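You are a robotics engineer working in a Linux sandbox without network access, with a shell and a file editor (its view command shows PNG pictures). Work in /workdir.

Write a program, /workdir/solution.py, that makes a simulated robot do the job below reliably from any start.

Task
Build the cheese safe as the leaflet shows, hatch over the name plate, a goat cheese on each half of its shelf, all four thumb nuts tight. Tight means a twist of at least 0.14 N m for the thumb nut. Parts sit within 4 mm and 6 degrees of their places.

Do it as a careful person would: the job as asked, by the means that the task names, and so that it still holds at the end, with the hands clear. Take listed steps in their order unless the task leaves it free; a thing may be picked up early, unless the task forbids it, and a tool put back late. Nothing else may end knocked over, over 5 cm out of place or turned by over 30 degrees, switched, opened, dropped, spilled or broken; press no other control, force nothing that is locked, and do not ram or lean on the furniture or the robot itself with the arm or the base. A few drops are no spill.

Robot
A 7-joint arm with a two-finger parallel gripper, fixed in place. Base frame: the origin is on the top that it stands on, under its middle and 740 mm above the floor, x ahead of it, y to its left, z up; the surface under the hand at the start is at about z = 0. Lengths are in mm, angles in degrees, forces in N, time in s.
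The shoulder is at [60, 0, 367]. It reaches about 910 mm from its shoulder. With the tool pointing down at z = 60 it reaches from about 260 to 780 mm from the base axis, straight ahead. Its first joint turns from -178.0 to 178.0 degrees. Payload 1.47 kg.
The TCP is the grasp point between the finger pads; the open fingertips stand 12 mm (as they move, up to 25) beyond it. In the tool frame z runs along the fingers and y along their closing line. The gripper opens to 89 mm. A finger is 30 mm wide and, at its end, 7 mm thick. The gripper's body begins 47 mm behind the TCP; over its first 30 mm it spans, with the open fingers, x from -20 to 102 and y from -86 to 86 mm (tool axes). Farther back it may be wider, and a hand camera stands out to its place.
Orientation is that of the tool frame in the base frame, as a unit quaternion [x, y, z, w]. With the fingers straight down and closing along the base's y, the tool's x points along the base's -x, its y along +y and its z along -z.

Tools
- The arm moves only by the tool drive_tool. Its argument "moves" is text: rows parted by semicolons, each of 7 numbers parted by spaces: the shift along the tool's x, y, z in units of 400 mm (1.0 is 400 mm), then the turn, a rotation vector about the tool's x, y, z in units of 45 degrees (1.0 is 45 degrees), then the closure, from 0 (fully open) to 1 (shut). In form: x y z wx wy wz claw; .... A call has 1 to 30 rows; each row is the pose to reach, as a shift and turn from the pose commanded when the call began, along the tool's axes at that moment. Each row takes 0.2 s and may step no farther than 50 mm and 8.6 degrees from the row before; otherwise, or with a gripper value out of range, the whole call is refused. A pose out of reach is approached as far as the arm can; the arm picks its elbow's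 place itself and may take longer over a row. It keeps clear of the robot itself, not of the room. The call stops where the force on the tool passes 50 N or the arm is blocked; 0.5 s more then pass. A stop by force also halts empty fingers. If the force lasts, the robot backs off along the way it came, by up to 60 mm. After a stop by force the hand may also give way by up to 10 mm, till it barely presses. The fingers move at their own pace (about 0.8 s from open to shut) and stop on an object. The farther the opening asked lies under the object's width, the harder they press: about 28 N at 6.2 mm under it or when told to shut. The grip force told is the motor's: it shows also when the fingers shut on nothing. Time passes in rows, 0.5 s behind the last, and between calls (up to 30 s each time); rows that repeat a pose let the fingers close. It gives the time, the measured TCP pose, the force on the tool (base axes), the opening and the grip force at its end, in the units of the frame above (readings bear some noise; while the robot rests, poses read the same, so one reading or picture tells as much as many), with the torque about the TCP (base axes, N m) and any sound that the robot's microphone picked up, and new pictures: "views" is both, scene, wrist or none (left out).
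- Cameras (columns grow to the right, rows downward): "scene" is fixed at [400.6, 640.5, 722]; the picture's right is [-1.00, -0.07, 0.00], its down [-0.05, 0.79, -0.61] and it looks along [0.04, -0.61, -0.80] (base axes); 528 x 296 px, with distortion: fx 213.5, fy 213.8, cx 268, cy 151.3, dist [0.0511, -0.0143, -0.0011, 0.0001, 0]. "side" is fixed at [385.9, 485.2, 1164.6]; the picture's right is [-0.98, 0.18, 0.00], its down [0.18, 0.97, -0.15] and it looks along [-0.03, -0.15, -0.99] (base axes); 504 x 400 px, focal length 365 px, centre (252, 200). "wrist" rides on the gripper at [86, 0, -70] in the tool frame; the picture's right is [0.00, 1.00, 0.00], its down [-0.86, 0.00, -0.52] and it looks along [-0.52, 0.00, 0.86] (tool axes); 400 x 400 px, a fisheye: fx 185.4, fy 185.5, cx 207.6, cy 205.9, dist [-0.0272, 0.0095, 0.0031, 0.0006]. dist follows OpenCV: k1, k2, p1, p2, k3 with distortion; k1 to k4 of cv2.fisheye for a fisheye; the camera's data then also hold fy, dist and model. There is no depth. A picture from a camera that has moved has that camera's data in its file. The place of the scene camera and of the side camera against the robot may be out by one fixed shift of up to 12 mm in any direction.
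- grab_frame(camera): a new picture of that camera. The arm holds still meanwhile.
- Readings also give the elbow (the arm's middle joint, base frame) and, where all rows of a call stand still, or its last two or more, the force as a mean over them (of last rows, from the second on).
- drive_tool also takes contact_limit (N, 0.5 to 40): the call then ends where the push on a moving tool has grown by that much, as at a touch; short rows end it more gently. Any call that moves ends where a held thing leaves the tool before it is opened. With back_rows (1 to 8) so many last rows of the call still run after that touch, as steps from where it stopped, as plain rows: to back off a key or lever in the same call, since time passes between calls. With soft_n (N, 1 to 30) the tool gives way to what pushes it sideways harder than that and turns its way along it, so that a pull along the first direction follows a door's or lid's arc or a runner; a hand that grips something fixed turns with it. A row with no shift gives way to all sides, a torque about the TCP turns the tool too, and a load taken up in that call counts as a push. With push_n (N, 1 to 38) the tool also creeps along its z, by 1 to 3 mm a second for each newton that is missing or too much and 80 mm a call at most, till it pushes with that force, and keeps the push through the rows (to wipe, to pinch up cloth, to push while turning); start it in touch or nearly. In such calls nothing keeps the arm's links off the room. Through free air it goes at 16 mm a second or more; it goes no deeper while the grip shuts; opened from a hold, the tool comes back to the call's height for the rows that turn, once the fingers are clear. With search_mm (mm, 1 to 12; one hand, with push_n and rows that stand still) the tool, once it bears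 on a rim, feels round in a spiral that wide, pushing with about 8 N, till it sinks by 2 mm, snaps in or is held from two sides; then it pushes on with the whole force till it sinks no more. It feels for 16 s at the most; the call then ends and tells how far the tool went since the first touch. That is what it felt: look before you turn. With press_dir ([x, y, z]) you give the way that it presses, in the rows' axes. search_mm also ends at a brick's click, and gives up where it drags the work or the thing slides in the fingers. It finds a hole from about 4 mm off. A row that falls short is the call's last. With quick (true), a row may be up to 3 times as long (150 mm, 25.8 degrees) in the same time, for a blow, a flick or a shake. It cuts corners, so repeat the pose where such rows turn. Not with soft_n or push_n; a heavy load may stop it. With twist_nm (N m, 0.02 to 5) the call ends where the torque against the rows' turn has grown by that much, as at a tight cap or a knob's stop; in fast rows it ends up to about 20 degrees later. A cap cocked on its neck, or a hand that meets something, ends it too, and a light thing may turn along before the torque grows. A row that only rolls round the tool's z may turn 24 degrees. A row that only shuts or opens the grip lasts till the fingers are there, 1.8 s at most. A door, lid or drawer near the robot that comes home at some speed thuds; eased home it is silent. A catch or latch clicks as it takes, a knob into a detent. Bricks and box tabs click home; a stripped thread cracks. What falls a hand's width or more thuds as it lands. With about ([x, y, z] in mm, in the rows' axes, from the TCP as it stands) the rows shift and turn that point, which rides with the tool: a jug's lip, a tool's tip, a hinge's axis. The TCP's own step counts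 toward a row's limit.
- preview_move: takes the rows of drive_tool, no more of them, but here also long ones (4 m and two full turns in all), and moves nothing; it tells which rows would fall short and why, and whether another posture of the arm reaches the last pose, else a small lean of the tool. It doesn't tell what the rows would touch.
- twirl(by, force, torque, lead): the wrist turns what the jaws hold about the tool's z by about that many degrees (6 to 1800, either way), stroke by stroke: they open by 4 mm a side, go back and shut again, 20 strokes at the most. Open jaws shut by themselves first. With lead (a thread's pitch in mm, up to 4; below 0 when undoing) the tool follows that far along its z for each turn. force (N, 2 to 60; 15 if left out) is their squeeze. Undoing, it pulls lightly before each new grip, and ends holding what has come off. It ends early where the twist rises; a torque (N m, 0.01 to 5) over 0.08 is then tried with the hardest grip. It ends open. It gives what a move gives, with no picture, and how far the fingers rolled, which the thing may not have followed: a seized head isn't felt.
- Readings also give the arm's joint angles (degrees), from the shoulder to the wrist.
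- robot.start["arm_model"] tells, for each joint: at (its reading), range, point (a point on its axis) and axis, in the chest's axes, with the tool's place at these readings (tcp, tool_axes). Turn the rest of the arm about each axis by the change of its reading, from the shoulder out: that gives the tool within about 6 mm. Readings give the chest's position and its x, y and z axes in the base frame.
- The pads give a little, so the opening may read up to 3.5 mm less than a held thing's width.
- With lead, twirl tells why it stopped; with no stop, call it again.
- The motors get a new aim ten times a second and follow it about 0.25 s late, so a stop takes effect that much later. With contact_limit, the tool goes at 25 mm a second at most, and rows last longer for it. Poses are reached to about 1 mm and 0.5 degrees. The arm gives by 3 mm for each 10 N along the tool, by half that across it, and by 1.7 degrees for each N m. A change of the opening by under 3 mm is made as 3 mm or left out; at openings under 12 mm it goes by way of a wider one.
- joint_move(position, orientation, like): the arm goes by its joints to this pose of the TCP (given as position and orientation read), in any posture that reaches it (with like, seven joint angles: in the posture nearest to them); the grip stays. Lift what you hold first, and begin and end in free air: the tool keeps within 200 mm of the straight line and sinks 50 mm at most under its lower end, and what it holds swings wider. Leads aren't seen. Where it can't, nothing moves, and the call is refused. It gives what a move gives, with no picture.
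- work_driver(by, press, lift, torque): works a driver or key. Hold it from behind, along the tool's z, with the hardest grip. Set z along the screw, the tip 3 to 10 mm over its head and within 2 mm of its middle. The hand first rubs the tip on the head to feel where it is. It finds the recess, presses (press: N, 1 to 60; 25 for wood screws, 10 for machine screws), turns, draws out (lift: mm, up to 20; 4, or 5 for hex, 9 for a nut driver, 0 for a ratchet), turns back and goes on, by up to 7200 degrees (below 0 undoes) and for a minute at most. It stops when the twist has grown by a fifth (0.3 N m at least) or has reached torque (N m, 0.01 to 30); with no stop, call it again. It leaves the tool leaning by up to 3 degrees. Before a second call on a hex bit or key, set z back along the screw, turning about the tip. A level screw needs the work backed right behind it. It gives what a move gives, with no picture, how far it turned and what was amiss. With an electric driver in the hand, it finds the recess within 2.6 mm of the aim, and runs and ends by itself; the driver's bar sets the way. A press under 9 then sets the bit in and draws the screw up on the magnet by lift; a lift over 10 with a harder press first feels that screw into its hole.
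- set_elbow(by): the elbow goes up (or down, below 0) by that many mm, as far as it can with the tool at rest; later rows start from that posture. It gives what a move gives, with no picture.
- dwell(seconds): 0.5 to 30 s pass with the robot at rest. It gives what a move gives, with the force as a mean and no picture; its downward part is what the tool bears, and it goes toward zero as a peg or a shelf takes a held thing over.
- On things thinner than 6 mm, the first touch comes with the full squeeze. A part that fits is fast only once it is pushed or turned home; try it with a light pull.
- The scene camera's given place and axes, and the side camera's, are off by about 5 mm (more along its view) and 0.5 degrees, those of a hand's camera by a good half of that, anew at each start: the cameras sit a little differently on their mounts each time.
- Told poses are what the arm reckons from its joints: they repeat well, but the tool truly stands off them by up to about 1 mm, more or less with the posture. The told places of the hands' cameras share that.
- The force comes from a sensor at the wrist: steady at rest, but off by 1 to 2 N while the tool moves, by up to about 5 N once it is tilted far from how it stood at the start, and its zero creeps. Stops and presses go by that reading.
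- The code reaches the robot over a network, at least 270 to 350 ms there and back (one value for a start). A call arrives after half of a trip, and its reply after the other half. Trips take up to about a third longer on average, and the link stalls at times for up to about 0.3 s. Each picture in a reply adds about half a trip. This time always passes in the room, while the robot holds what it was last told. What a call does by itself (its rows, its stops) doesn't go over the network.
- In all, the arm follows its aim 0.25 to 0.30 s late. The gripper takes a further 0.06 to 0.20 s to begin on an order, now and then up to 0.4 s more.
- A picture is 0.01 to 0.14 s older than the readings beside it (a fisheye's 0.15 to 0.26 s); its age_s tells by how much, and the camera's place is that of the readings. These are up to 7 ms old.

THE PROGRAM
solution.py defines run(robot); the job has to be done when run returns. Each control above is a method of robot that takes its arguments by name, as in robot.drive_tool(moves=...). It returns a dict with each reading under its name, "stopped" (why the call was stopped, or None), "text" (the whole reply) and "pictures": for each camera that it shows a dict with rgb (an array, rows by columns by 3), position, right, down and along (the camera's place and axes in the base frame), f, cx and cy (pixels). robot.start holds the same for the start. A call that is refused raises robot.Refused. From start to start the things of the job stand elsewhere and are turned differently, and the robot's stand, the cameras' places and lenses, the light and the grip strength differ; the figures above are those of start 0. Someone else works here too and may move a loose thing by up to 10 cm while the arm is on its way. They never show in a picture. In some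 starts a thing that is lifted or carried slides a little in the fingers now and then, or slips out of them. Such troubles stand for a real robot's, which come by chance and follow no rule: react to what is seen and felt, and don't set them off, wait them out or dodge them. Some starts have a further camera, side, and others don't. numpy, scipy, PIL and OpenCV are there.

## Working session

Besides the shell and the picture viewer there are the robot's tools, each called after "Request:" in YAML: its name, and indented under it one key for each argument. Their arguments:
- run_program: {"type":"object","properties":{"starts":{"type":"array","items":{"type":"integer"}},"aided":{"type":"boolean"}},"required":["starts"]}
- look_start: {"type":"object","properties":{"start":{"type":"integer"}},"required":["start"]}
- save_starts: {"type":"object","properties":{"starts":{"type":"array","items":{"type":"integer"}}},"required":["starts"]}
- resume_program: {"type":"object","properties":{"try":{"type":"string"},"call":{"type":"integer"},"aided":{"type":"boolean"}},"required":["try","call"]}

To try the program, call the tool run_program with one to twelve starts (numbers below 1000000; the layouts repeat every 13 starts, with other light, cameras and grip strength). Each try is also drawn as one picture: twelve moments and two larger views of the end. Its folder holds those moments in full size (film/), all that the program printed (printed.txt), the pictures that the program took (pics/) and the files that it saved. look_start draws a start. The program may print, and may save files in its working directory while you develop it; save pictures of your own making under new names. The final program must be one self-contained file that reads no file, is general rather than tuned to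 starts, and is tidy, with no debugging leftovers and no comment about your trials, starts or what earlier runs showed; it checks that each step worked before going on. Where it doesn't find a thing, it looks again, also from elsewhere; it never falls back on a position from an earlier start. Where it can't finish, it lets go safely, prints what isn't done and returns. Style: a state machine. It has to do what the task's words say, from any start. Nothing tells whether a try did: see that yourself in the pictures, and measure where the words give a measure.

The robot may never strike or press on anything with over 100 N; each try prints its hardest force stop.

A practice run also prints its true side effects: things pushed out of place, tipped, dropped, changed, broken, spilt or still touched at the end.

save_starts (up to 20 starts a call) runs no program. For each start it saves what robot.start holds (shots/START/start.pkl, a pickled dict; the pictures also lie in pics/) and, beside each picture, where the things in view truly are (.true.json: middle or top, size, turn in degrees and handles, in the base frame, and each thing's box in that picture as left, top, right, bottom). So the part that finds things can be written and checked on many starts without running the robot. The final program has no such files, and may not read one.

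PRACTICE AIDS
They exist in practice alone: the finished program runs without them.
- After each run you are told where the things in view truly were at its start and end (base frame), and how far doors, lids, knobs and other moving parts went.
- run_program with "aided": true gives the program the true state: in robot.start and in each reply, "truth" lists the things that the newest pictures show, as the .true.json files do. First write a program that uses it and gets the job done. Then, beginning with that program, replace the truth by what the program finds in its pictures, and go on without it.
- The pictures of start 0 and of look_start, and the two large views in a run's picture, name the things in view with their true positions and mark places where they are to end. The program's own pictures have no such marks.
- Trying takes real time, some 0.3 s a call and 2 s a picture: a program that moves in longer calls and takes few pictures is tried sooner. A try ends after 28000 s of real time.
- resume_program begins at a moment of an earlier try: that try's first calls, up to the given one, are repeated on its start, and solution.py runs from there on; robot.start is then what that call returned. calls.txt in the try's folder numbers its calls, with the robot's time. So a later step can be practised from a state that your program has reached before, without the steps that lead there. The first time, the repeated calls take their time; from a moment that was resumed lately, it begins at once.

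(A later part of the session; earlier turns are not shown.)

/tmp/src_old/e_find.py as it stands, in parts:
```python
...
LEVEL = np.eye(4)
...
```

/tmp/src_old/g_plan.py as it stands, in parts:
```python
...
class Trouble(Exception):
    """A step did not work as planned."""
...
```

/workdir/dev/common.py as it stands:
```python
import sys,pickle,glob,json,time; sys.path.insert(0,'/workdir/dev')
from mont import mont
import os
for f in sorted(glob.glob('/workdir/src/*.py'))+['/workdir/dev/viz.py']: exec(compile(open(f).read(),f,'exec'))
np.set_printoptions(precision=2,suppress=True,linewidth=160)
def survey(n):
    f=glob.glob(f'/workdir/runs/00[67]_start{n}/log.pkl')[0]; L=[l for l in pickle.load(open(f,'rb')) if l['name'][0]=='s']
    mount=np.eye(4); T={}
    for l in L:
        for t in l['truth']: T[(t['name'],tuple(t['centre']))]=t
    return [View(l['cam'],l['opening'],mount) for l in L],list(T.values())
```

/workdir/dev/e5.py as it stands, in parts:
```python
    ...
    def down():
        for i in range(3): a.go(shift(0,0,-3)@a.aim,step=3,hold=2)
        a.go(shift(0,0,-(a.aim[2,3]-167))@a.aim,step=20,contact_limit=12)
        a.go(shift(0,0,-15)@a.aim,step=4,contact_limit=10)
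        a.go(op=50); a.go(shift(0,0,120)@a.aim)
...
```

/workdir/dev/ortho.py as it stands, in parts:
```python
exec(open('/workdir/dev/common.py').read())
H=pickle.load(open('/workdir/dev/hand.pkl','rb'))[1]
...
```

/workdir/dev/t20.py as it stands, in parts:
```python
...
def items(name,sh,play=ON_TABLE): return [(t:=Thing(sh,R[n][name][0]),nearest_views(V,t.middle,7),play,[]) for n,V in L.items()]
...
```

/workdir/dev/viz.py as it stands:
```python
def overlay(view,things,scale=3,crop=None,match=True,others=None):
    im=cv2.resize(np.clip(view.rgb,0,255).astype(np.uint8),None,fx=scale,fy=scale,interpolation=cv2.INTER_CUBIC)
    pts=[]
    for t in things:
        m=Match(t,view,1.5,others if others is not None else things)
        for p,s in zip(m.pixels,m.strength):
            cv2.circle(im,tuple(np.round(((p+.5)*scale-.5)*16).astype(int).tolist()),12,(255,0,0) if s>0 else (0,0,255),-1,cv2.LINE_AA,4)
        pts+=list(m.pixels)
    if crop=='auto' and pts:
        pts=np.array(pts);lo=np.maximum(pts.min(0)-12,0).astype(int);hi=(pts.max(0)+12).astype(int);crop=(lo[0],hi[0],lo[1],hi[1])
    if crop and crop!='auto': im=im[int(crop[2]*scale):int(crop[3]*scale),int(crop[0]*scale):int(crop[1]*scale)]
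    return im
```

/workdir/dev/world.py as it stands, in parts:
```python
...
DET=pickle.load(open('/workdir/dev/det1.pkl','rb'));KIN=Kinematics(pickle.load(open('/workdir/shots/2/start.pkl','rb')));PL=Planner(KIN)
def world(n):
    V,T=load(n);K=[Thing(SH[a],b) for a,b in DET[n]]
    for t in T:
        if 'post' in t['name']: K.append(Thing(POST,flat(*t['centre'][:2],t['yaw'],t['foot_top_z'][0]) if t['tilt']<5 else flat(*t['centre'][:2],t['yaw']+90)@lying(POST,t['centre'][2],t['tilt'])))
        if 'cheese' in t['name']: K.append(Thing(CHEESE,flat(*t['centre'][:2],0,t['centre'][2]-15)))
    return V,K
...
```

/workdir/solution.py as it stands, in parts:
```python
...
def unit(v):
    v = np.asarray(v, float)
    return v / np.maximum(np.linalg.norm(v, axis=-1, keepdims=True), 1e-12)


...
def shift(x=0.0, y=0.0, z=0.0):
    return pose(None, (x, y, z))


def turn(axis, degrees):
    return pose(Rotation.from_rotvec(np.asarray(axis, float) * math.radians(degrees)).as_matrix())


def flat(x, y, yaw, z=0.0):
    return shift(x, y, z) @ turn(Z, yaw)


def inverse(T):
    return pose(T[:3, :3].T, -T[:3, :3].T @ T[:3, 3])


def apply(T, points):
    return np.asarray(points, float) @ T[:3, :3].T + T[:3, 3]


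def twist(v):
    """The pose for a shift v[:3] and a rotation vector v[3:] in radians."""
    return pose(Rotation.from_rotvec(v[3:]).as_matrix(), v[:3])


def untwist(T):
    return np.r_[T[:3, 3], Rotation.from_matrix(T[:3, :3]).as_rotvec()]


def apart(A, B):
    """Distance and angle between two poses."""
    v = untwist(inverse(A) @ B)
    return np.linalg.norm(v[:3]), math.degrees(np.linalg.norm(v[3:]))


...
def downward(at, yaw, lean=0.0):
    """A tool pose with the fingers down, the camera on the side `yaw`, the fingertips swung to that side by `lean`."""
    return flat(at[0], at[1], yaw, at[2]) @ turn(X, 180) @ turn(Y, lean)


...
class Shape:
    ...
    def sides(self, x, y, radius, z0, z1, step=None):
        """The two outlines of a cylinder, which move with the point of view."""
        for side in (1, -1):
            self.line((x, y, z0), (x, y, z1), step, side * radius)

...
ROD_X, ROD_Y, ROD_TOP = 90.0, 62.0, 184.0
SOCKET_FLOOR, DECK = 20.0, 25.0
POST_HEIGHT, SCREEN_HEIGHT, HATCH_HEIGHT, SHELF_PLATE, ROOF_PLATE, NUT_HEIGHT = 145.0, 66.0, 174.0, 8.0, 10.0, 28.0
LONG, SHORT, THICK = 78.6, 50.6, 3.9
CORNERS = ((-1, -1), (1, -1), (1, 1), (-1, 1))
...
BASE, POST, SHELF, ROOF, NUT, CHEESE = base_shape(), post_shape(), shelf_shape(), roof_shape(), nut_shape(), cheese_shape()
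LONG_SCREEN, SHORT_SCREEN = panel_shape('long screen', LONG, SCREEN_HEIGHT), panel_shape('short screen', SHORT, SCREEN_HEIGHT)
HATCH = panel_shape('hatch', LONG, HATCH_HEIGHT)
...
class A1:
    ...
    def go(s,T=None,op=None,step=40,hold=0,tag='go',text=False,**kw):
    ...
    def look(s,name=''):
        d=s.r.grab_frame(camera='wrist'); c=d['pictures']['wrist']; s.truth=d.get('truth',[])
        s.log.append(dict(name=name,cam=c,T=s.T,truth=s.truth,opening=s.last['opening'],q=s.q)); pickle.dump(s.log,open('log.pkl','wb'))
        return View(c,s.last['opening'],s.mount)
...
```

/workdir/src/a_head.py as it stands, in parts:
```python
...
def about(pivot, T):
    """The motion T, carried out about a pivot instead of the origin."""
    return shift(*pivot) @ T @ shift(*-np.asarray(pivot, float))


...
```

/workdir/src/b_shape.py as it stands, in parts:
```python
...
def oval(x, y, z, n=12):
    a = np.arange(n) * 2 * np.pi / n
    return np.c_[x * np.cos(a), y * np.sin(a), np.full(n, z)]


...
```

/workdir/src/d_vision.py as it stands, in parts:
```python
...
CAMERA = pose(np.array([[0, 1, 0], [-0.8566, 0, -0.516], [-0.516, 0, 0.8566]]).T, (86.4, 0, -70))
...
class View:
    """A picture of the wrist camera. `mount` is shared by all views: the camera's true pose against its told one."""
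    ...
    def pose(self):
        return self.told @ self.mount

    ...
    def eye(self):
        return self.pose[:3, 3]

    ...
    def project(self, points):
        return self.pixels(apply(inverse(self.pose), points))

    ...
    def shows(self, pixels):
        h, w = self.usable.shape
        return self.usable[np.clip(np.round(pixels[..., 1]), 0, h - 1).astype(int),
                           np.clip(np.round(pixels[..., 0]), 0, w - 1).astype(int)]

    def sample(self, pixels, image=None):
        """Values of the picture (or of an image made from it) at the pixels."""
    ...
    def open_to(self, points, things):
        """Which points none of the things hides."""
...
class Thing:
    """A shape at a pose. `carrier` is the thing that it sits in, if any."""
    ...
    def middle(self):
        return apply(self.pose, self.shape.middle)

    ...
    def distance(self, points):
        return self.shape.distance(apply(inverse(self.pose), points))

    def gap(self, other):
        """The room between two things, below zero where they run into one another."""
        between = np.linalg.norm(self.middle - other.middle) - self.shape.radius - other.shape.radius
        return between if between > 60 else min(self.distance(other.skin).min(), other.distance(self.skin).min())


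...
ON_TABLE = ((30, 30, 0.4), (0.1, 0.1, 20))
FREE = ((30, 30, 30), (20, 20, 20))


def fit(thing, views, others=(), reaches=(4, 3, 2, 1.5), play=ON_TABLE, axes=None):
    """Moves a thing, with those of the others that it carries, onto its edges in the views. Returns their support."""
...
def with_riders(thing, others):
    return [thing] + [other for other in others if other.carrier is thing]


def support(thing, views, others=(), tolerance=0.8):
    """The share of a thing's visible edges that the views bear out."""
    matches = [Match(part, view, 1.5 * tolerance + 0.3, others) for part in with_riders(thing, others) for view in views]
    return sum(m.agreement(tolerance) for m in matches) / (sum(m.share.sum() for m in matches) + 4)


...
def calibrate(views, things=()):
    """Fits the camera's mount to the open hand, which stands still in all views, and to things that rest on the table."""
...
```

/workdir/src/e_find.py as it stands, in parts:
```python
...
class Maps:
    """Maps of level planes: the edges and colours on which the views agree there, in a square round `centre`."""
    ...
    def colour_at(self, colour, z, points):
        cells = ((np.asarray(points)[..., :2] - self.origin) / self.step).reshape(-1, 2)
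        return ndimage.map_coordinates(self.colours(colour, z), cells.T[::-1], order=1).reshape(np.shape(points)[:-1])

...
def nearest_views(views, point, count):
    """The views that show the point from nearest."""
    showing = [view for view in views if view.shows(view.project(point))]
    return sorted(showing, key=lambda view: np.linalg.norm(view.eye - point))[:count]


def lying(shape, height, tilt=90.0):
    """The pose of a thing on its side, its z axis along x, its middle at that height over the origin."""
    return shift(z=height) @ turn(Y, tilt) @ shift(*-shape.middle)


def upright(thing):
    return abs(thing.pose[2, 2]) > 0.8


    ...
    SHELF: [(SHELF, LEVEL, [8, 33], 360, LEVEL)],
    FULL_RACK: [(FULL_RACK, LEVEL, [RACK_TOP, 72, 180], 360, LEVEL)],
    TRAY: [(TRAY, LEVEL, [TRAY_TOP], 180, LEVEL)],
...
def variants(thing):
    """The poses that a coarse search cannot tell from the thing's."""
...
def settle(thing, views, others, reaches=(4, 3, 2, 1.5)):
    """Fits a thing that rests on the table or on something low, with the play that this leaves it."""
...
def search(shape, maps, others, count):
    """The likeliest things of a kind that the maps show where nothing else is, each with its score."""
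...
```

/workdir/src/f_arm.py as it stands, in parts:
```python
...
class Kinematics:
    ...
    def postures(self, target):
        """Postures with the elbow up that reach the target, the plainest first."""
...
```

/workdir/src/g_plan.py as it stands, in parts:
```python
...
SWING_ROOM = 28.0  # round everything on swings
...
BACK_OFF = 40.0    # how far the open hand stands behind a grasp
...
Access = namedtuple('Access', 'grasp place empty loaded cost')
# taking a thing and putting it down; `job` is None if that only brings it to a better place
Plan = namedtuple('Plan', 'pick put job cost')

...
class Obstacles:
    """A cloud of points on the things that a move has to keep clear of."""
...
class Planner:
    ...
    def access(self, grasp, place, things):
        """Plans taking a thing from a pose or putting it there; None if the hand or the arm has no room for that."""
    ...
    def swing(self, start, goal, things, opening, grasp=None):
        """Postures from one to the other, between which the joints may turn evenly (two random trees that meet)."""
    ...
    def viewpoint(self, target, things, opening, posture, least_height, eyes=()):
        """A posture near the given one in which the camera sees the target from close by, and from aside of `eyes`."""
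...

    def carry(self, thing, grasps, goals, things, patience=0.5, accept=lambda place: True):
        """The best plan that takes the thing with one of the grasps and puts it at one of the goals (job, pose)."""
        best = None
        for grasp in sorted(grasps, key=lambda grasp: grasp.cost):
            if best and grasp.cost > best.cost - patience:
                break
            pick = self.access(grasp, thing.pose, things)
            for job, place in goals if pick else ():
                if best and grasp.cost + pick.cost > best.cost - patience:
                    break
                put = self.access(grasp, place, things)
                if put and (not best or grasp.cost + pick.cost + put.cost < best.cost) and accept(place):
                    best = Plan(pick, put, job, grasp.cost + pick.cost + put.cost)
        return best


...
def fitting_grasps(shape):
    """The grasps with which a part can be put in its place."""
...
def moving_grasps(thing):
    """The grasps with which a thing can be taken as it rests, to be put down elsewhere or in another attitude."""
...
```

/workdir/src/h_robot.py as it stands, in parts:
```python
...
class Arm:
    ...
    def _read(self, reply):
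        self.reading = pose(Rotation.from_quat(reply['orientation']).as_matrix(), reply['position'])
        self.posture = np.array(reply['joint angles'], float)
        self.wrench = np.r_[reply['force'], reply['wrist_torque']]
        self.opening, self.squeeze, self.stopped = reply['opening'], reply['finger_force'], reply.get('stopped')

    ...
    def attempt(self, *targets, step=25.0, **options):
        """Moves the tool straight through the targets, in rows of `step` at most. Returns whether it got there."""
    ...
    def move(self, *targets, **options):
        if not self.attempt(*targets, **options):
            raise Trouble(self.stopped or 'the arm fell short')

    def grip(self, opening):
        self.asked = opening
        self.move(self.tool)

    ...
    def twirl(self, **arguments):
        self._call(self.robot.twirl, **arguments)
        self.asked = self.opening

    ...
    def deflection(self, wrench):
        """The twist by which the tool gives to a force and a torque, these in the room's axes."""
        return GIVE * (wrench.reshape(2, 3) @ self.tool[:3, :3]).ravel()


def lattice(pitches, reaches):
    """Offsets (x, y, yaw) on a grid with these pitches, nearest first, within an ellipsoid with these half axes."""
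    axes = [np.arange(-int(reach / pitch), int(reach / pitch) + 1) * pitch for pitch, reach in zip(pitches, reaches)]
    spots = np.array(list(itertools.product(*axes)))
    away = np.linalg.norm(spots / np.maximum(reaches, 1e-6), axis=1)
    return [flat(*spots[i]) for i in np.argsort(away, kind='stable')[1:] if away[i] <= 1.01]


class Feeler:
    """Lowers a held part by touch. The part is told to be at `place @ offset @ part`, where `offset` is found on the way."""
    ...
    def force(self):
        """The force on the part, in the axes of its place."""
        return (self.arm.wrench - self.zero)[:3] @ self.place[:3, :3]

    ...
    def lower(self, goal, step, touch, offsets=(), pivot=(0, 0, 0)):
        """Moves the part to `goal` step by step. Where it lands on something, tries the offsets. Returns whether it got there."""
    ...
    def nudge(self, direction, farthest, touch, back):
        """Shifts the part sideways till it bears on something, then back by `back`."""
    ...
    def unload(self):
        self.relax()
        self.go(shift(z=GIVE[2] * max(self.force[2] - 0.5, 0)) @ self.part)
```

```bash
cd /workdir; cat > src/i_room.py <<'E'
# ---------------------------------------------------------------- what stands where

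FIXTURES = (BASE, ROOF, SHELF, RACK, TRAY, LEAFLET)
SMALL_PARTS = {POST: 4, CHEESE: 2, NUT: 4}
# the least support with which a thing counts as seen from close by
SEEN = {BASE: 0.4, RACK: 0.35, ROOF: 0.4, SHELF: 0.4, POST: 0.5, CHEESE: 0.4, NUT: 0.4, LONG_SCREEN: 0.35, SHORT_SCREEN: 0.35, HATCH: 0.35}


class Room:
    """The things that are known, and leads to small parts that still want a close look."""

    def __init__(self):
        self.things, self.leads, self.maps = [], [], None

    def all(self, shape):
        return [thing for thing in self.things if thing.shape is shape]

    def one(self, shape):
        return next(iter(self.all(shape)), None)

    def besides(self, thing):
        return [other for other in self.things if other is not thing and other.carrier is not thing]

    def put(self, thing, T):
        """Moves a thing and what it carries."""
        motion = T @ inverse(thing.pose)
        for part in with_riders(thing, self.things):
            part.pose = motion @ part.pose

    def find_fixtures(self, views):
        maps = Maps(views, (200, 0), 860, 4)
        for shape in FIXTURES:
            if not self.one(shape):
                found = [(score + fit(thing, nearest_views(views, thing.middle, 6), self.things, (6, 4, 3, 2)), thing)
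                         for score, thing in search(shape, maps, self.things, 4)]
                score, thing = max(found, key=lambda pair: pair[0], default=(0, None))
                note('fixture', shape.name, [round(pair[0], 2) for pair in found], thing and thing.pose[:2, 3])
                if score > 0.7:
                    self.things.append(thing)
                    self.things += [Thing(panel, thing.pose @ rack_seat(x), thing) for x, panel in zip(RACK_SLOTS, RACKED) if shape is RACK]

    def find_leads(self, views):
        """Notes where the small parts that are still missing may be, the likeliest first."""
        middles = np.array([thing.middle[:2] for thing in self.things if thing.shape is not LEAFLET])
        low, high = middles.min(0), middles.max(0)
        self.maps, self.leads = Maps(views, (low + high) / 2, (high - low).max() / 2 + 280, 2.5), []
        for shape, count in SMALL_PARTS.items():
            if len(self.all(shape)) < count:
                found = search(shape, self.maps, [STAND] + self.things, 3 * count)
                if shape is POST:
                    found = [(score + self._best(thing, [thing.pose], nearest_views(views, thing.middle, 5)), thing) for score, thing in found]
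                found.sort(key=lambda pair: -pair[0])
                note('leads', shape.name, [(round(score, 2), thing.middle.round()) for score, thing in found])
                self.leads += [thing for _, thing in found]

    def next_lead(self):
        """The likeliest place of a missing part where no known thing is."""
        self.leads = [lead for lead in self.leads if len(self.all(lead.shape)) < SMALL_PARTS[lead.shape]
                      and all(lead.gap(thing) > -7.5 and thing.distance(lead.middle) > 0 for thing in self.things)]
        return self.leads.pop(0) if self.leads else None

    def _best(self, thing, guesses, views):
        """Moves the thing to the best fit among the guessed poses and their variants. Returns its support."""
        fits = []
        for guess in guesses:
            for T in variants(Thing(thing.shape, guess)):
                self.put(thing, T)
                fits.append((settle(thing, views, self.things), thing.pose))
        score, T = max(fits, key=lambda pair: pair[0])
        self.put(thing, T)
        return score

    def refind(self, thing, views):
        """Measures a thing in close views, where it was or else near by. Returns whether they show it."""
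        if thing.carrier:
            seen = self.refind(thing.carrier, views)
            return seen and fit(thing, views, self.things, (3, 2, 1.5), SEATED, thing.pose) > SEEN[thing.shape]
        known, others = thing.pose, self.besides(thing)
        score = self._best(thing, [known], views)
        if score < SEEN[thing.shape] + 0.2:
            guesses = [found.pose for _, found in search(thing.shape, Maps(views, thing.middle, 150 + thing.shape.radius, 2.5), [STAND] + others, 3)]
            if thing.shape is BASE:
                guesses = [T if T[:3, 0] @ known[:3, 0] > 0 else T @ turn(Z, 180) for T in guesses]
            score = self._best(thing, [thing.pose] + guesses, views)
        note('refind', thing.shape.name, round(score, 2), thing.middle.round(1), np.round(apart(known, thing.pose), 1))
        if score < SEEN[thing.shape]:
            self.put(thing, known)
        return score >= SEEN[thing.shape]

    def bare_spots(self, radius, thing):
        """Places on the table, within easy reach, where the survey showed nothing and no other thing stands."""
        grid = np.array(list(itertools.product(np.arange(-300.0, 800, 20), np.arange(-700.0, 700, 20), [0])))
        reach = np.linalg.norm(grid[:, :2] - SHOULDER[:2], axis=1)
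        grid, reach = grid[(reach > 230) & (reach < 700)], reach[(reach > 230) & (reach < 700)]
        around = grid[:, None] + np.vstack([oval(radius + 25, radius + 25, 0), oval(radius / 2, radius / 2, 0, 6)])
        wood = self.maps.colour_at('wood', 0, around).min(1)
        room = np.min([other.distance(grid + (0, 0, z)) for other in [STAND] + self.besides(thing) for z in (4, 60)], 0) - radius
        cost = np.abs(reach - 450) / 150 + np.clip(110 - room, 0, None) / 25 + np.linalg.norm(grid - thing.middle, axis=1) / 400
        spots = []
        for i in np.argsort(cost):
            if wood[i] > 0.4 and room[i] > 12 and all(np.linalg.norm(grid[i] - spot) > 45 for spot in spots):
                spots.append(grid[i])
        return spots


def rack_seat(x):
    return flat(x, 0, -90, SLOT_FLOOR)


def facing_score(thing, views, others, inside, outside, image):
    """How much higher `image(view)` is on some points of the thing's -y side than on others, less the same for its +y side."""
    scores = []
    for T in (thing.pose, thing.pose @ turn(Z, 180)):
        points, total, weights = apply(T, np.vstack([inside, outside])), 0.0, 0.05
        for view in views:
            ray, pixels = view.eye - points.mean(0), view.project(points)
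            seen = view.shows(pixels) & view.open_to(points, others)
            here, beside = np.split(seen, [len(inside)])
            if ray @ T[:3, 1] < 0 and here.mean() > 0.5 and beside.mean() > 0.3:
                values, weight = np.split(view.sample(pixels, image(view)), [len(inside)]), (unit(ray) @ T[:3, 1] * 300 / np.linalg.norm(ray)) ** 2
                total, weights = total + weight * (values[0][here].mean() - values[1][beside].mean()), weights + weight
        scores.append(total / weights)
    note('facing', thing.shape.name, np.round(scores, 2))
    return scores[0] - scores[1]


def name_plate_score(base, views, others):
    return facing_score(base, views, others, [(x, -86.5, z) for x in range(-28, 29, 7) for z in (12, 17)],
                        [(side * x, -86.5, 14) for side in (1, -1) for x in range(46, 80, 7)], lambda view: view.rgb[..., 2] / view.light)


def pull_score(hatch, views, others):
    return facing_score(hatch, views, others, [(x, -6.5, 165) for x in range(-15, 16, 5)],
                        [(side * x, -6.5, 165) for side in (1, -1) for x in range(32, 60, 6)], lambda view: view.yellow)


E
cat > src/j_seat.py <<'E'
# ---------------------------------------------------------------- joints made by touch

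HOVER = 9.0  # how high a part waits over the first thing that it could meet


def come_to_rest(feeler, touch=3.0, tolerance=2.6):
    """Lowers the part until it is borne. Returns whether that is at the height of its place."""
    borne = not feeler.lower(shift(z=-2 * tolerance), 1.2, touch)
    note('rest', borne, round(feeler.height, 1), feeler.force.round(1))
    return borne and abs(feeler.height) < tolerance


def seat_post(feeler, entry):
    """Over the rod and into the socket. The post is left to the outside of its play, which gives the panels more room."""
    if not (feeler.lower(shift(z=entry - 9), 1.5, 7, lattice((2.5, 2.5, 1), (6, 6, 0))) and feeler.lower(shift(z=9), 8, 7)
            and feeler.lower(shift(z=2), 1, 2.5, lattice((0.8, 0.8, 2), (1.7, 1.7, 6.5)))):
        return False
    feeler.nudge(-unit(X + Y), 3.5, 1.2, 0)
    return come_to_rest(feeler)


def seat_panel(feeler, entry, half, start, slant):
    """One lower corner goes into its groove and to the groove's bottom, then the other corner, `slant` higher, comes down."""
    lead = np.sign(apply(inverse(feeler.held), CAMERA[:3, 3] - 60 * X)[0] + 1e-6) if abs(inverse(feeler.held)[0, 3]) > half / 2 else np.sign(feeler.held[0, 0])
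    corner, sway = (lead * half, 0, 0), math.degrees(0.7 / (2 * half))
    slanted = about(corner, turn(Y, lead * math.degrees(slant / (2 * half))))
    feeler.go(shift(z=start + 5) @ slanted, offset=shift(-lead * slant / 8))
    if not feeler.lower(shift(z=entry - 3.5) @ slanted, 1, 0.9, lattice((1.2, 0.7, 1), (2.6, 2.9, 0))):
        return False
    feeler.nudge(lead * X, 5, 0.9, 0.2)
    return (feeler.lower(shift(z=entry - 4), 1, 0.9, lattice((0.6, 1, sway), (1.3, 0, 5.2 * sway)), corner)
            and feeler.lower(shift(z=entry - 10), 1.5, 2, lattice((0.6, 1, sway), (1.3, 0, 3.2 * sway)), corner)
            and feeler.lower(shift(z=4), 5, 9) and come_to_rest(feeler, max(3.0, feeler.force[2] + 2)))


def seat_plate(feeler, entry):
    """The shelf between the posts, or the roof onto the rods."""
    return (feeler.lower(shift(z=entry - 6), 1, 1.0, lattice((0.8, 0.8, 0.45), (2.5, 2.5, 1.4)))
            and feeler.lower(shift(z=4), 5, 9) and come_to_rest(feeler, max(4.0, feeler.force[2] + 2)))


def seat_nut(feeler, entry):
    """Onto the tip of the rod, as far as it goes without turning."""
    if not feeler.lower(shift(z=entry - 1.5), 0.8, 3, lattice((1.2, 1.2, 1), (3.7, 3.7, 0))):
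        return False
    feeler.lower(shift(z=-2), 0.8, 3)
    note('nut at', round(feeler.height, 1), feeler.force.round(1))
    return True


def seat(feeler, shape, goal):
    """Brings the held part from its hover to rest at the goal. Returns whether it is there."""
    if shape is CHEESE:
        feeler.lower(shift(z=-1.5), 1.5, 0.6)
        return abs(feeler.height) < 7
    if not goal.carrier:
        return come_to_rest(feeler, 1.0, 6)
    if shape is POST:
        return seat_post(feeler, goal.entry)
    if shape is NUT:
        return seat_nut(feeler, goal.entry)
    if shape in (SHELF, ROOF):
        return seat_plate(feeler, goal.entry)
    if shape is HATCH and goal.job:
        return seat_panel(feeler, SOCKET_FLOOR + POST_HEIGHT - DECK, LONG, goal.entry, 6.5)
    return seat_panel(feeler, goal.entry, shape.high[0], goal.entry, 9)


E
cat > src/k_build.py <<'E'
# ---------------------------------------------------------------- the job

class Job:
    """A part's place on the base, and the height at which the part first meets what is built."""

    def __init__(self, name, shape, seat, meets):
        self.name, self.shape, self.seat, self.entry = name, shape, seat, meets - seat[2, 3]
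        self.part, self.done = None, False


def leaflet_steps():
    shelf, top = DECK + SCREEN_HEIGHT, SOCKET_FLOOR + POST_HEIGHT
    upper, nuts = shelf + SHELF_PLATE, top + ROOF_PLATE
    corners = list(zip(('front left', 'front right', 'back right', 'back left'), CORNERS, range(0, 360, 90)))

    def screens(tier, z):
        return [Job(f'{tier} back screen', LONG_SCREEN, flat(0, ROD_Y, 0, z), top),
                Job(f'{tier} left screen', SHORT_SCREEN, flat(-ROD_X, 0, 90, z), top),
                Job(f'{tier} right screen', SHORT_SCREEN, flat(ROD_X, 0, 90, z), top)]

    return [[Job(f'{name} post', POST, flat(a * ROD_X, b * ROD_Y, yaw, SOCKET_FLOOR), ROD_TOP) for name, (a, b), yaw in corners],
            screens('lower', DECK),
            [Job('shelf', SHELF, shift(z=shelf), top)],
            [Job(f'{name} cheese', CHEESE, shift(x, 0, upper), upper) for name, x in (('left', -45), ('right', 45))],
            screens('upper', upper),
            [Job('roof', ROOF, shift(z=top), ROD_TOP)],
            [Job(f'{name} nut', NUT, shift(a * ROD_X, b * ROD_Y, nuts), ROD_TOP) for name, (a, b), _ in corners],
            [Job('hatch', HATCH, shift(0, -ROD_Y, DECK), nuts + NUT_HEIGHT)]]


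class Goal(namedtuple('Goal', 'job carrier seat rest entry')):
    """Where a thing is to go: `seat` is an upright frame on the carrier or the table, `rest` the thing's pose in it."""

    @property
    def frame(self):
        return self.carrier.pose @ self.seat if self.carrier else self.seat

    @property
    def place(self):
        return self.frame @ self.rest


State = enum.Enum('State', 'SURVEY INSPECT ORIENT CHOOSE LOCATE GRASP CARRY INSERT TIGHTEN RELEASE RECOVER REVIEW RETIRE DONE')
SURVEY_HEIGHT = 325.0
TIGHT = 0.2  # N m; the task asks for 0.14


class Builder:
    """The state machine. Each state is a method that returns the next state or raises Trouble."""

    def __init__(self, robot):
        self.arm, self.room, self.steps = Arm(robot), Room(), leaflet_steps()
        self.planner = Planner(self.arm.kinematics)
        self.thing = self.plan = self.held = None  # the thing at hand, the plan for it, and its pose in the tool's frame
        self.views, self.surveys, self.oriented, self.setbacks = [], 0, False, Counter()

    def run(self, state=State.SURVEY):
        while state is not State.DONE:
            checkpoint(self, state)
            try:
                state = getattr(self, state.name.lower())()
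            except Trouble as trouble:
                print(f'{state.name.lower()}: {trouble}')
                state = State.DONE if state is State.RETIRE else State.RETIRE if state is State.RECOVER else State.RECOVER

    # ---- helpers

    @property
    def open_jobs(self):
        """What is left of the first step that is not finished."""
        return next((jobs for step in self.steps if (jobs := [job for job in step if not job.done])), [])

    @property
    def load(self):
        """The grasp as it truly is, if something is held."""
        return None if self.held is None else self.plan.pick.grasp._replace(tool=inverse(self.held))

    def obstacles(self, without=None):
        return Obstacles([thing for thing in self.room.things + self.room.leads if thing is not without])

    def travel(self, posture):
        self.arm.swing(self.planner.swing(self.arm.posture, posture, self.obstacles(), self.arm.opening, self.load))

    def follow(self, way, first=1, **options):
        """Goes out along a way, which is taken to begin where the tool stands when `first` is 1."""
        self.arm.move(*(self.fix @ tool for tool in way.tools[first:]), **options)

    def look_at(self, target, least_height, count=2):
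        """Views of a point from different sides."""
        views = []
        for _ in range(count):
            posture = self.planner.viewpoint(target, self.obstacles(), self.arm.opening, self.arm.posture, least_height,
                                             [view.eye for view in views])
            if posture is not None:
                self.travel(posture)
                views.append(self.arm.look())
        return views

    def job_goals(self, thing):
        base = self.room.one(BASE)
        return [Goal(job, base, job.seat, mirror, job.entry) for job in self.open_jobs if job.shape is thing.shape
                for mirror in thing.shape.mirrors]

    def direct_plan(self, thing, things, patience=0.5):
        if upright(thing):
            return self.planner.carry(thing, fitting_grasps(thing.shape), self.job_goals(thing), things, patience)
        return None

    def better_places(self, thing):
        """Lists of goals where a thing may be put so that it can be taken better."""
        shape = thing.shape
        if shape in RACKED:
            rack = self.room.one(RACK)
            seats = [rack_seat(x) for x, panel in zip(RACK_SLOTS, RACKED) if panel.high[0] == shape.high[0]]
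            return [[Goal(None, rack, seat, mirror, RACK_TOP - SLOT_FLOOR) for mirror in shape.mirrors] for seat in seats
                    if all(other.distance(apply(rack.pose @ seat, shape.middle)) > 0 for other in self.room.things)]
        rests = [turn(Z, yaw) @ mirror for yaw in range(0, 360, 30) for mirror in (shape.mirrors if shape is POST else [LEVEL])]
        return [[Goal(None, None, shift(*spot), rest, 0) for rest in rests] for spot in self.room.bare_spots(shape.high[1], thing)[:12]]

    def make_plan(self, thing, detours=True):
        """A plan that puts the thing in its place, or else one that brings it to where such a plan exists."""
        things = self.obstacles(thing)
        plan = self.direct_plan(thing, things)
        if plan or not detours:
            return plan
        grasps = [grasp for grasp in moving_grasps(thing) if self.planner.access(grasp, thing.pose, things)]
        for goals in self.better_places(thing) if grasps else ():
            plan = self.planner.carry(thing, grasps, goals, things, 1.0, lambda goal: self.direct_plan(standing(thing.shape, goal.place), things, 99))
            if plan:
                return plan
        for spot in self.room.bare_spots(thing.shape.radius, thing)[:6] if grasps and thing.shape in (POST, NUT) else ():
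            rests = [lying(thing.shape, thing.shape.high[0]) @ turn(Z, roll) for roll in range(0, 360, 90 if thing.shape is POST else 30)]
            goals = [Goal(None, None, flat(*spot[:2], yaw), rest, 0) for yaw in range(0, 360, 45) for rest in rests]
            plan = self.planner.carry(thing, grasps, goals, things, 2.0)
            if plan:
                return plan
        return None

    def measure_load(self, view):
        """Finds how the thing sits in the fingers."""
        thing = Thing(self.thing.shape, view.tool @ self.held)
        if thing.shape in RACKED:
            play = ((1.5, 0.5, 1), (0.7, 0.7, 0.7))
        else:
            play = ((2.5, 0.7, 2.5), (1, 2.5, 1))
        score = fit(thing, [view], self.room.things, (5, 3, 2, 1.5), play, view.tool)
        note('in hand', round(score, 2), vp(inverse(view.tool) @ thing.pose @ inverse(self.held)), self.arm.opening)
        self.held = inverse(view.tool) @ thing.pose
        return thing

    def check_grip(self):
        grasp = self.plan.pick.grasp
        if (self.arm.squeeze < 0.5 if grasp.shape is CHEESE else abs(self.arm.opening - grasp.width - 0.5) > 3):
            raise Trouble(f'the fingers do not hold the {grasp.shape.name}')

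    # ---- states

    def survey(self):
        """Looks over the whole table from two arcs."""
        arm, self.surveys = self.arm, self.surveys + 1
        if self.surveys > 5:
            return State.RETIRE
        arm.grip(FULLY_OPEN)
        if not self.room.things:
            arm.move(shift(z=max(0, SURVEY_HEIGHT - arm.tool[2, 3])) @ arm.tool)
        things, views, side = self.obstacles(), [], (-1) ** self.surveys
        for radius, headings in ((310, np.arange(130, -125, -24)), (550, np.arange(-120, 145, 15))):
            for heading in headings + 5 * (self.surveys - 1):
                tool = flat(*SHOULDER[:2], heading) @ downward((radius, 0, SURVEY_HEIGHT), 90 * side, 15)
                posture = next((q for q in arm.kinematics.postures(tool) if self.planner.room(q, things, FULLY_OPEN) > SWING_ROOM), None)
                if posture is not None:
                    self.travel(posture)
                    views.append(arm.look())
            side = -side
        if self.surveys == 1:
            calibrate(views)
        self.room.find_fixtures(views)
        if not all(self.room.one(shape) for shape in (BASE, ROOF, SHELF, RACK)):
            return State.SURVEY
        if not self.oriented:
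            calibrate(views, [thing for thing in self.room.things if thing.shape in (BASE, ROOF, SHELF, TRAY)])
            note('mount', vp(arm.mount))
        self.room.find_leads(views)
        self.views = views
        return State.INSPECT

    def inspect(self):
        """Takes a close look at one lead."""
        self.thing, lead = None, self.room.next_lead()
        if not lead:
            if any(len(self.room.all(shape)) < count for shape, count in SMALL_PARTS.items()):
                return State.SURVEY
            return State.CHOOSE if self.oriented else State.ORIENT
        self.room.things.append(lead)
        views = self.look_at(lead.middle, 205 if len(self.room.all(POST)) < 4 or lead.shape is POST else 130)
        if not views or not self.room.refind(lead, views):
            self.room.things.remove(lead)
        return State.INSPECT

    def orient(self):
        """Finds the side of the base with the name plate, and that of the hatch with the pull."""
        for shape, facing, aside in ((BASE, name_plate_score, (0, 150, 0)), (HATCH, pull_score, (0, 70, 110))):
            thing, views = self.room.one(shape), self.views
            for side in (1, -1, 0):
                score = facing(thing, views, self.room.things)
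                if abs(score) > 0.12:
                    break
                if not side:
                    raise Trouble(f'the front of the {shape.name} cannot be told')
                views = views + self.look_at(apply(thing.pose, np.multiply(aside, (1, side, 1))), 205)
            if score < 0:
                thing.pose = thing.pose @ turn(Z, 180)
        self.oriented = True
        return State.CHOOSE

    def choose(self):
        """Picks the next part of the step, first among those that can go straight to their place."""
        if not self.open_jobs:
            return State.REVIEW
        shapes, built = [job.shape for job in self.open_jobs], [job.part for step in self.steps for job in step if job.done]
        parts = [thing for thing in self.room.things if thing.shape in shapes and thing not in built and self.setbacks[thing] < 6]
        parts.sort(key=lambda thing: (self.setbacks[thing], np.linalg.norm(thing.middle - self.arm.tool[:3, 3])))
        for detours in (False, True):
            for self.thing in parts:
                if self.make_plan(self.thing, detours):
                    return State.LOCATE
        print('no part of this step can be taken')
        return State.RETIRE

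    def locate(self):
        thing = self.thing
        self.views = self.look_at(thing.middle, 130)
        if not self.views or not self.room.refind(thing, self.views):
            raise Trouble(f'the {thing.shape.name} is not where it was')
        self.plan = self.make_plan(thing)
        if not self.plan:
            raise Trouble(f'the {thing.shape.name} cannot be taken as it lies')
        note('plan', thing.shape.name, self.plan.goal.job and self.plan.goal.job.name, 'cost %.1f' % self.plan.cost, vp(self.plan.pick.grasp.tool), self.plan.goal.place[:3, 3].round())
        return State.GRASP

    def grasp(self):
        arm, thing, pick = self.arm, self.thing, self.plan.pick
        grasp = pick.grasp
        arm.grip(grasp.opening)
        self.travel(pick.empty.posture)
        arm.move(*pick.empty.tools[:2:-1])
        view = arm.look()
        if thing.carrier:
            fit(thing, [view] + self.views, self.room.things, (3, 2, 1.5), SEATED, thing.pose)
        else:
            settle(thing, [view, view] + self.views, self.room.things, (3, 2, 1.5))
        score = support(thing, [view], self.room.things, 1.5)
        note('last look', round(score, 2), np.round(apart(thing.pose, pick.place), 1))
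        if score < 0.8 * SEEN[thing.shape] or apart(thing.pose, pick.place)[0] > 8:
            raise Trouble(f'the {thing.shape.name} has been moved')
        tool = thing.pose @ grasp.tool
        arm.move(tool @ shift(z=5 - BACK_OFF))
        if not arm.attempt(tool, step=4, contact_limit=5):
            raise Trouble(f'the fingers met something beside the {thing.shape.name}')
        zero = arm.wrench
        for opening in (54, 50.5, 47) if thing.shape is CHEESE else (0,):
            arm.grip(opening)
            if arm.squeeze > 2:
                break
        note('grip', arm.opening, arm.squeeze, (arm.wrench - zero).round(2))
        self.check_grip()
        self.held = inverse(grasp.tool)
        self.room.things.remove(thing)
        arm.move(arm.tool @ twist(arm.deflection((arm.wrench - zero) * (1, 1, 0, 0, 0, 0))))
        self.fix = arm.tool @ inverse(pick.loaded.tools[0])
        self.follow(pick.loaded, step=12)
        self.check_grip()
        return State.CARRY

    def carry(self):
        """Brings the thing to a hover over its goal, measuring both as it comes near."""
        arm, goal, put = self.arm, self.plan.goal, self.plan.put
        self.travel(put.loaded.posture)
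        hover = goal.entry + HOVER
        for reaches in ((6, 4, 3, 2), (3, 2, 1.5), (2, 1.5)):
            self.check_grip()
            view = arm.look()
            load = self.measure_load(view)
            if goal.carrier:
                before = goal.carrier.pose
                score = fit(goal.carrier, [view], self.room.things + [load], reaches, ((2, 2, 0.7), (0.15, 0.15, 0.7)))
                note('carrier', round(score, 2), vp(inverse(before) @ goal.carrier.pose))
                if score < 0.8 * SEEN[goal.carrier.shape]:
                    raise Trouble(f'the {goal.carrier.shape.name} is not where it was')
            target = goal.frame @ shift(z=hover) @ goal.rest @ inverse(self.held)
            off = apart(arm.tool, target)[0]
            fix = target @ inverse(shift(z=hover) @ put.loaded.tools[0])
            arm.move(*[fix @ tool for tool in put.loaded.tools[::-1] if target[2, 3] + 5 < (fix @ tool)[2, 3] < arm.tool[2, 3] + 5], target, step=15)
            if off < 2.5:
                break
        return State.INSERT

    def insert(self):
        arm, goal, thing = self.arm, self.plan.goal, self.thing
        feeler = Feeler(arm, self.held @ inverse(goal.rest), goal.frame)
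        seated = seat(feeler, thing.shape, goal)
        note('seat', seated, 'height %.1f' % feeler.height, vp(feeler.offset), feeler.force.round(1))
        if not seated:
            raise Trouble(f'the {thing.shape.name} does not go in')
        self.check_grip()
        if thing.shape is NUT and goal.job:
            return State.TIGHTEN
        feeler.unload()
        return State.RELEASE

    def tighten(self):
        for _ in range(3):
            reply = self.arm.robot.twirl(by=1800, force=20, torque=TIGHT, lead=1.0)
            self.arm._read(reply)
            self.arm.tool, self.arm.asked = self.arm.reading @ self.arm.bias, self.arm.opening
            note('twirl', self.arm.tool[:3, 3], [line for line in reply['text'].split('\n') if not line.startswith(('clock', 'position', 'orient', 'joint a', 'elbow', 'chest', 'truth'))])
            if self.arm.stopped:
                break
        return State.RELEASE

    def release(self):
        arm, goal, thing, put = self.arm, self.plan.goal, self.thing, self.plan.put
        arm.grip(put.grasp.opening)
        thing.pose, thing.carrier, self.held = standing(thing.shape, goal.place).pose, goal.carrier, None
        self.room.things.append(thing)
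        self.fix = arm.tool @ inverse(put.empty.tools[0])
        self.follow(put.empty)
        view = arm.look()
        if goal.job:
            seen = Thing(thing.shape, thing.pose)
            score = fit(seen, [view], self.room.besides(thing), (3, 2, 1.5), ((2, 2, 2), (1, 1, 2)))
            note('placed', goal.job.name, round(score, 2), vp(inverse(thing.pose) @ seen.pose))
            goal.job.part, goal.job.done = thing, True
            return State.CHOOSE
        return State.LOCATE

    def recover(self):
        return State.RETIRE

    def review(self):
        return State.RETIRE

    def retire(self):
        undone = [job.name for step in self.steps for job in step if not job.done]
        print('not done: ' + ', '.join(undone) if undone else 'the cheese safe is built')
        return State.DONE


def standing(shape, T):
    """The thing at that pose, with a post's z axis taken upward."""
    return Thing(shape, T @ POST.mirrors[1] if shape is POST and T[2, 2] < -0.5 else T)


def run(robot):
    Builder(robot).run()
E
python - <<'E'
p='/workdir/src/g_plan.py';s=open(p).read()
s=s.replace("""# taking a thing and putting it down; `job` is None if that only brings it to a better place
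Plan = namedtuple('Plan', 'pick put job cost')""","""# taking a thing and putting it down at a goal
Plan = namedtuple('Plan', 'pick put goal cost')""")
s=s.replace("accept=lambda place: True","accept=lambda goal: True").replace("at one of the goals (job, pose).","at one of the goals.")
s=s.replace("for job, place in goals if pick else ():","for goal in goals if pick else ():").replace("put = self.access(grasp, place, things)","put = self.access(grasp, goal.place, things)").replace("accept(place)","accept(goal)").replace("Plan(pick, put, job,","Plan(pick, put, goal,")
open(p,'w').write(s)
p='/workdir/src/e_find.py';s=open(p).read()
s=s.replace("    FULL_RACK: [(FULL_RACK","    RACK: [(FULL_RACK")
open(p,'w').write(s)
p='/workdir/src/d_vision.py';s=open(p).read()
s=s.replace("FREE = ((30, 30, 30), (20, 20, 20))\n","SEATED = ((1.5, 1, 0.5), (1, 0.3, 1))\n")
open(p,'w').write(s)
E
cat > dev/hook.py <<'E'


# ================= development hook (not part of the final program)
import pickle, os, time, sys, json
np.set_printoptions(precision=2, suppress=True, linewidth=200)
SHAPES = {k: v for k, v in list(globals().items()) if isinstance(v, Shape)}
DEV = dict(calls=0, clock=0, folder=os.getcwd(), t0=time.process_time(), log=[], pics={}, truth={})
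def vp(T):
    v = untwist(T); return np.r_[v[:3], np.degrees(v[3:])].round(2)
def note(*a): print('  [%d]' % DEV['calls'], *a)
class Proxy:
    def __init__(s, robot): s.r, s.start, s.Refused = robot, robot.start, robot.Refused
    def __getattr__(s, name):
        def call(**kw):
            DEV['calls'] += 1
            try: d = getattr(s.r, name)(**kw)
            except s.r.Refused as e:
                DEV['log'].append((DEV['calls'], name, kw, str(e))); raise
            DEV['clock'] = d.get('clock', DEV['clock'])
            for c in d.get('pictures', {}).values(): c['call'] = DEV['calls']
            DEV['log'].append((DEV['calls'], name, kw, {k: v for k, v in d.items() if k != 'pictures'}))
            t = d.get('text', '')
            for line in t.split('\n'):
                if 'sound' in line.lower(): note('!!', line[:100])
            if d.get('stopped'): note('stopped', name, d['stopped'][:110])
            return d
        return call
_view_init = View.__init__
def _init(self, picture, opening, mount):
    _view_init(self, picture, opening, mount); self.source = picture.get('source') or (RUN_TAG, picture.get('call'))
    DEV['pics'][self.source[1]] = opening
View.__init__ = _init
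def find_picture(source):
    import glob
    for f in glob.glob('/workdir/runs/*_start%s/tag_%s' % (source[0].split('_')[0], source[0])):
        b = os.path.dirname(f) + '/pics/%03d_wrist' % source[1]
        c = json.load(open(b + '.json')); c['rgb'] = cv2.imread(b + '.png')[:, :, ::-1]; c['source'] = source; return c
    raise KeyError(source)
class Saver(pickle.Pickler):
    def persistent_id(s, o):
        if isinstance(o, Shape): return next((('shape', k) for k, v in SHAPES.items() if v is o), None)
        if isinstance(o, View): return ('view', o.source, o.opening)
        if isinstance(o, Maps): return ('maps', [(v.source, v.opening) for v in o.views], o.origin + (o.size - 1) / 2 * o.step, o.size * o.step / 2 - 0.01, o.step)
        if isinstance(o, Proxy): return ('robot',)
        if isinstance(o, type) and o.__name__ in globals(): return ('class', o.__name__)
        if o is s.mount: return ('mount',)
class Loader(pickle.Unpickler):
    def persistent_load(s, i):
        def view(source, opening):
            if source not in s.cache: s.cache[source] = View(find_picture(source), opening, s.mount)
            return s.cache[source]
        if i[0] == 'shape': return SHAPES[i[1]]
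        if i[0] == 'class': return globals()[i[1]]
        if i[0] == 'view': return view(*i[1:])
        if i[0] == 'maps': return Maps([view(*v) for v in i[1]], *i[2:])
        return s.robot if i[0] == 'robot' else s.mount
def save_state(b, state, path):
    with open(path, 'wb') as f:
        pickle.dump((b.arm.mount, state.name, DEV['calls']), f); s = Saver(f); s.mount = b.arm.mount; s.dump(b)
def load_state(path, robot=None):
    with open(path, 'rb') as f:
        mount, state, DEV['calls'] = pickle.load(f); s = Loader(f); s.mount, s.robot, s.cache = mount, robot, {}
        return s.load(), State[state]
def checkpoint(b, state):
    if not RUN_TAG: return
    print('%s call %d t %.0f cpu %.0f' % (state.name, DEV['calls'], DEV['clock'], time.process_time() - DEV['t0']), flush=True)
    os.makedirs('st', exist_ok=True); save_state(b, state, 'st/%d_%s.pkl' % (DEV['calls'], state.name))
    if STOP(b, state): raise SystemExit
RUN_TAG, RESUME = None, {}
def STOP(b, state): return False
def run(robot):
    global RUN_TAG
    import glob, io, contextlib, traceback
    robot = Proxy(robot)
    out = open('trace.txt', 'w', buffering=1)
    RUN_TAG = '*_%d' % time.time_ns(); RUN_TAG = '%s_%d' % ('[0-9]*', time.time_ns()) if False else 'x%d' % time.time_ns()
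    open('tag_' + RUN_TAG, 'w').close()
    with contextlib.redirect_stdout(out):
        try:
            if 'arm_model' in robot.start and not RESUME: Builder(robot).run()
            else:
                path = RESUME['path'] if 'path' in RESUME else min(RESUME['paths'], key=lambda p: np.linalg.norm(load_state(p)[0].arm.posture - robot.start['joint angles']))
                b, state = load_state(path, robot); b.run(State[RESUME['state']] if 'state' in RESUME else state)
        except SystemExit: pass
        except Exception: traceback.print_exc(file=out)
    pickle.dump((DEV['log'], DEV['pics']), open('log.pkl', 'wb')); out.close()
    L = open('trace.txt').read().split('\n')
    print('\n'.join([l[:160] for l in L[:-4] if l[:1].islower()][-6:] + [l[:160] for l in L[-4:]]))
E
python - <<'E'
p='/workdir/dev/hook.py';s=open(p).read()
s=s.replace("""glob.glob('/workdir/runs/*_start%s/tag_%s' % (source[0].split('_')[0], source[0]))""","""glob.glob('/workdir/runs/*/tag_' + source[0])""")
s=s.replace("""RUN_TAG = '*_%d' % time.time_ns(); RUN_TAG = '%s_%d' % ('[0-9]*', time.time_ns()) if False else 'x%d' % time.time_ns()""","""RUN_TAG = 'x%d_%d' % (time.time_ns(), os.getpid())""")
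open(p,'w').write(s)
p='/workdir/dev/common.py';s=open(p).read()
s=s.replace("+['/workdir/dev/viz.py']","+['/workdir/dev/viz.py','/workdir/dev/hook.py']")
open(p,'w').write(s)
E
cat > dev/build.sh <<'E'
#!/bin/bash
# development build: sources + hook + optional extra python text
cd /workdir; cat src/*.py dev/hook.py > solution.py; echo "$1" >> solution.py; python -c "import ast;ast.parse(open('solution.py').read())"
E
chmod +x dev/build.sh
cat > /tmp/a.py <<'E'
exec(open('/workdir/dev/world.py').read())
# hand-only calibration against the joint result
for n in (1,4,5,8,11,13):
    V,T=load(n);m=V[0].mount;ref=m.copy();m[:]=np.eye(4);t0=time.time();calibrate(V);a=vp(inverse(ref)@m)
    K=[Thing(SH[a_],b) for a_,b in DET[n] if a_ in('base','roof','shelf','tray')];calibrate(V,K);print(n,a,vp(inverse(ref)@m),'%.1f'%(time.time()-t0))
O=Obstacles([]);q=np.array(pickle.load(open('shots/6/start.pkl','rb'))['joint angles']);side=-1;t0=time.time()
for radius, headings in ((310, np.arange(130, -125, -24)), (550, np.arange(-120, 145, 15))):
    for heading in headings:
        tool = flat(*SHOULDER[:2], heading) @ downward((radius, 0, SURVEY_HEIGHT), 90 * side, 15)
        p = next((q for q in KIN.postures(tool) if PL.room(q, O, FULLY_OPEN) > SWING_ROOM), None)
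        if p is not None: P=PL.swing(q,p,O,89);q=p
        print(heading,None if p is None else (p.round().astype(int).tolist(),len(P)),end='; ')
    side=-side
print(time.time()-t0)
E
python /tmp/a.py
```

```text
1 [-0.03  0.03 -0.02  0.04  0.01 -0.01] [ 0.06 -0.09  0.03 -0.07 -0.03  0.  ] 1.6
4 [-0.03 -0.83  1.95  0.2   0.02  0.01] [ 0.04 -1.19  2.04 -0.12 -0.06 -0.05] 1.9
5 [ 0.11 -0.04  0.02 -0.03 -0.04  0.04] [ 0.05  0.05 -0.02  0.04 -0.01  0.03] 1.6
8 [-0.66 -0.72  1.97  0.33  0.2  -0.26] [-0.02 -1.27  2.04 -0.13 -0.03 -0.09] 1.8
11 [ 0.37 -0.74  1.84  0.23  0.02  0.33] [ 0.   -1.1   2.01 -0.08  0.04  0.07] 1.7
13 [ 0.01 -0.08  0.04 -0.07 -0.    0.01] [ 0.03 -0.06  0.03 -0.06 -0.02  0.01] 1.8
130 None; 106 None; 82 ([92, -30, 0, 146, -16, 68, 107], 4); 58 ([68, -30, 0, 146, -16, 68, 107], 2); 34 ([44, -30, 0, 146, -16, 68, 107], 2); 10 ([20, -30, 0, 146, -16, 68, 107], 2); -14 ([-4, -30, 0, 146, -16, 68, 107], 2); -38 ([-28, -30, 0, 146, -16, 68, 107], 2); -62 ([-102, -43, 43, 146, 14, 67, 79], 3); -86 ([-76, -30, 0, 146, -16, 68, 107], 2); -110 ([-100, -30, 0, 146, -16, 68, 107], 2); -120 ([-126, 16, 0, 97, 16, 69, -102], 2); -105 ([-111, 16, 0, 97, 16, 69, -102], 2); -90 ([-96, 16, 0, 97, 16, 69, -102], 2); -75 ([-81, 16, 0, 97, 16, 69, -102], 2); -60 ([-66, 16, 0, 97, 16, 69, -102], 2); -45 ([-51, 16, 0, 97, 16, 69, -102], 2); -30 ([-36, 16, 0, 97, 16, 69, -102], 2); -15 ([-21, 16, 0, 97, 16, 69, -102], 2); 0 ([-6, 16, 0, 97, 16, 69, -102], 2); 15 ([9, 16, 0, 97, 16, 69, -102], 2); 30 ([24, 16, 0, 97, 16, 69, -102], 2); 45 ([39, 16, 0, 97, 16, 69, -102], 2); 60 ([54, 16, 0, 97, 16, 69, -102], 2); 75 ([69, 16, 0, 97, 16, 69, -102], 2); 90 ([84, 16, 0, 97, 16, 69, -102], 2); 105 ([99, 16, 0, 97, 16, 69, -102], 2); 120 ([74, 23, 48, 98, -2, 67, -90], 2); 135 None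; 2.6802194118499756
```

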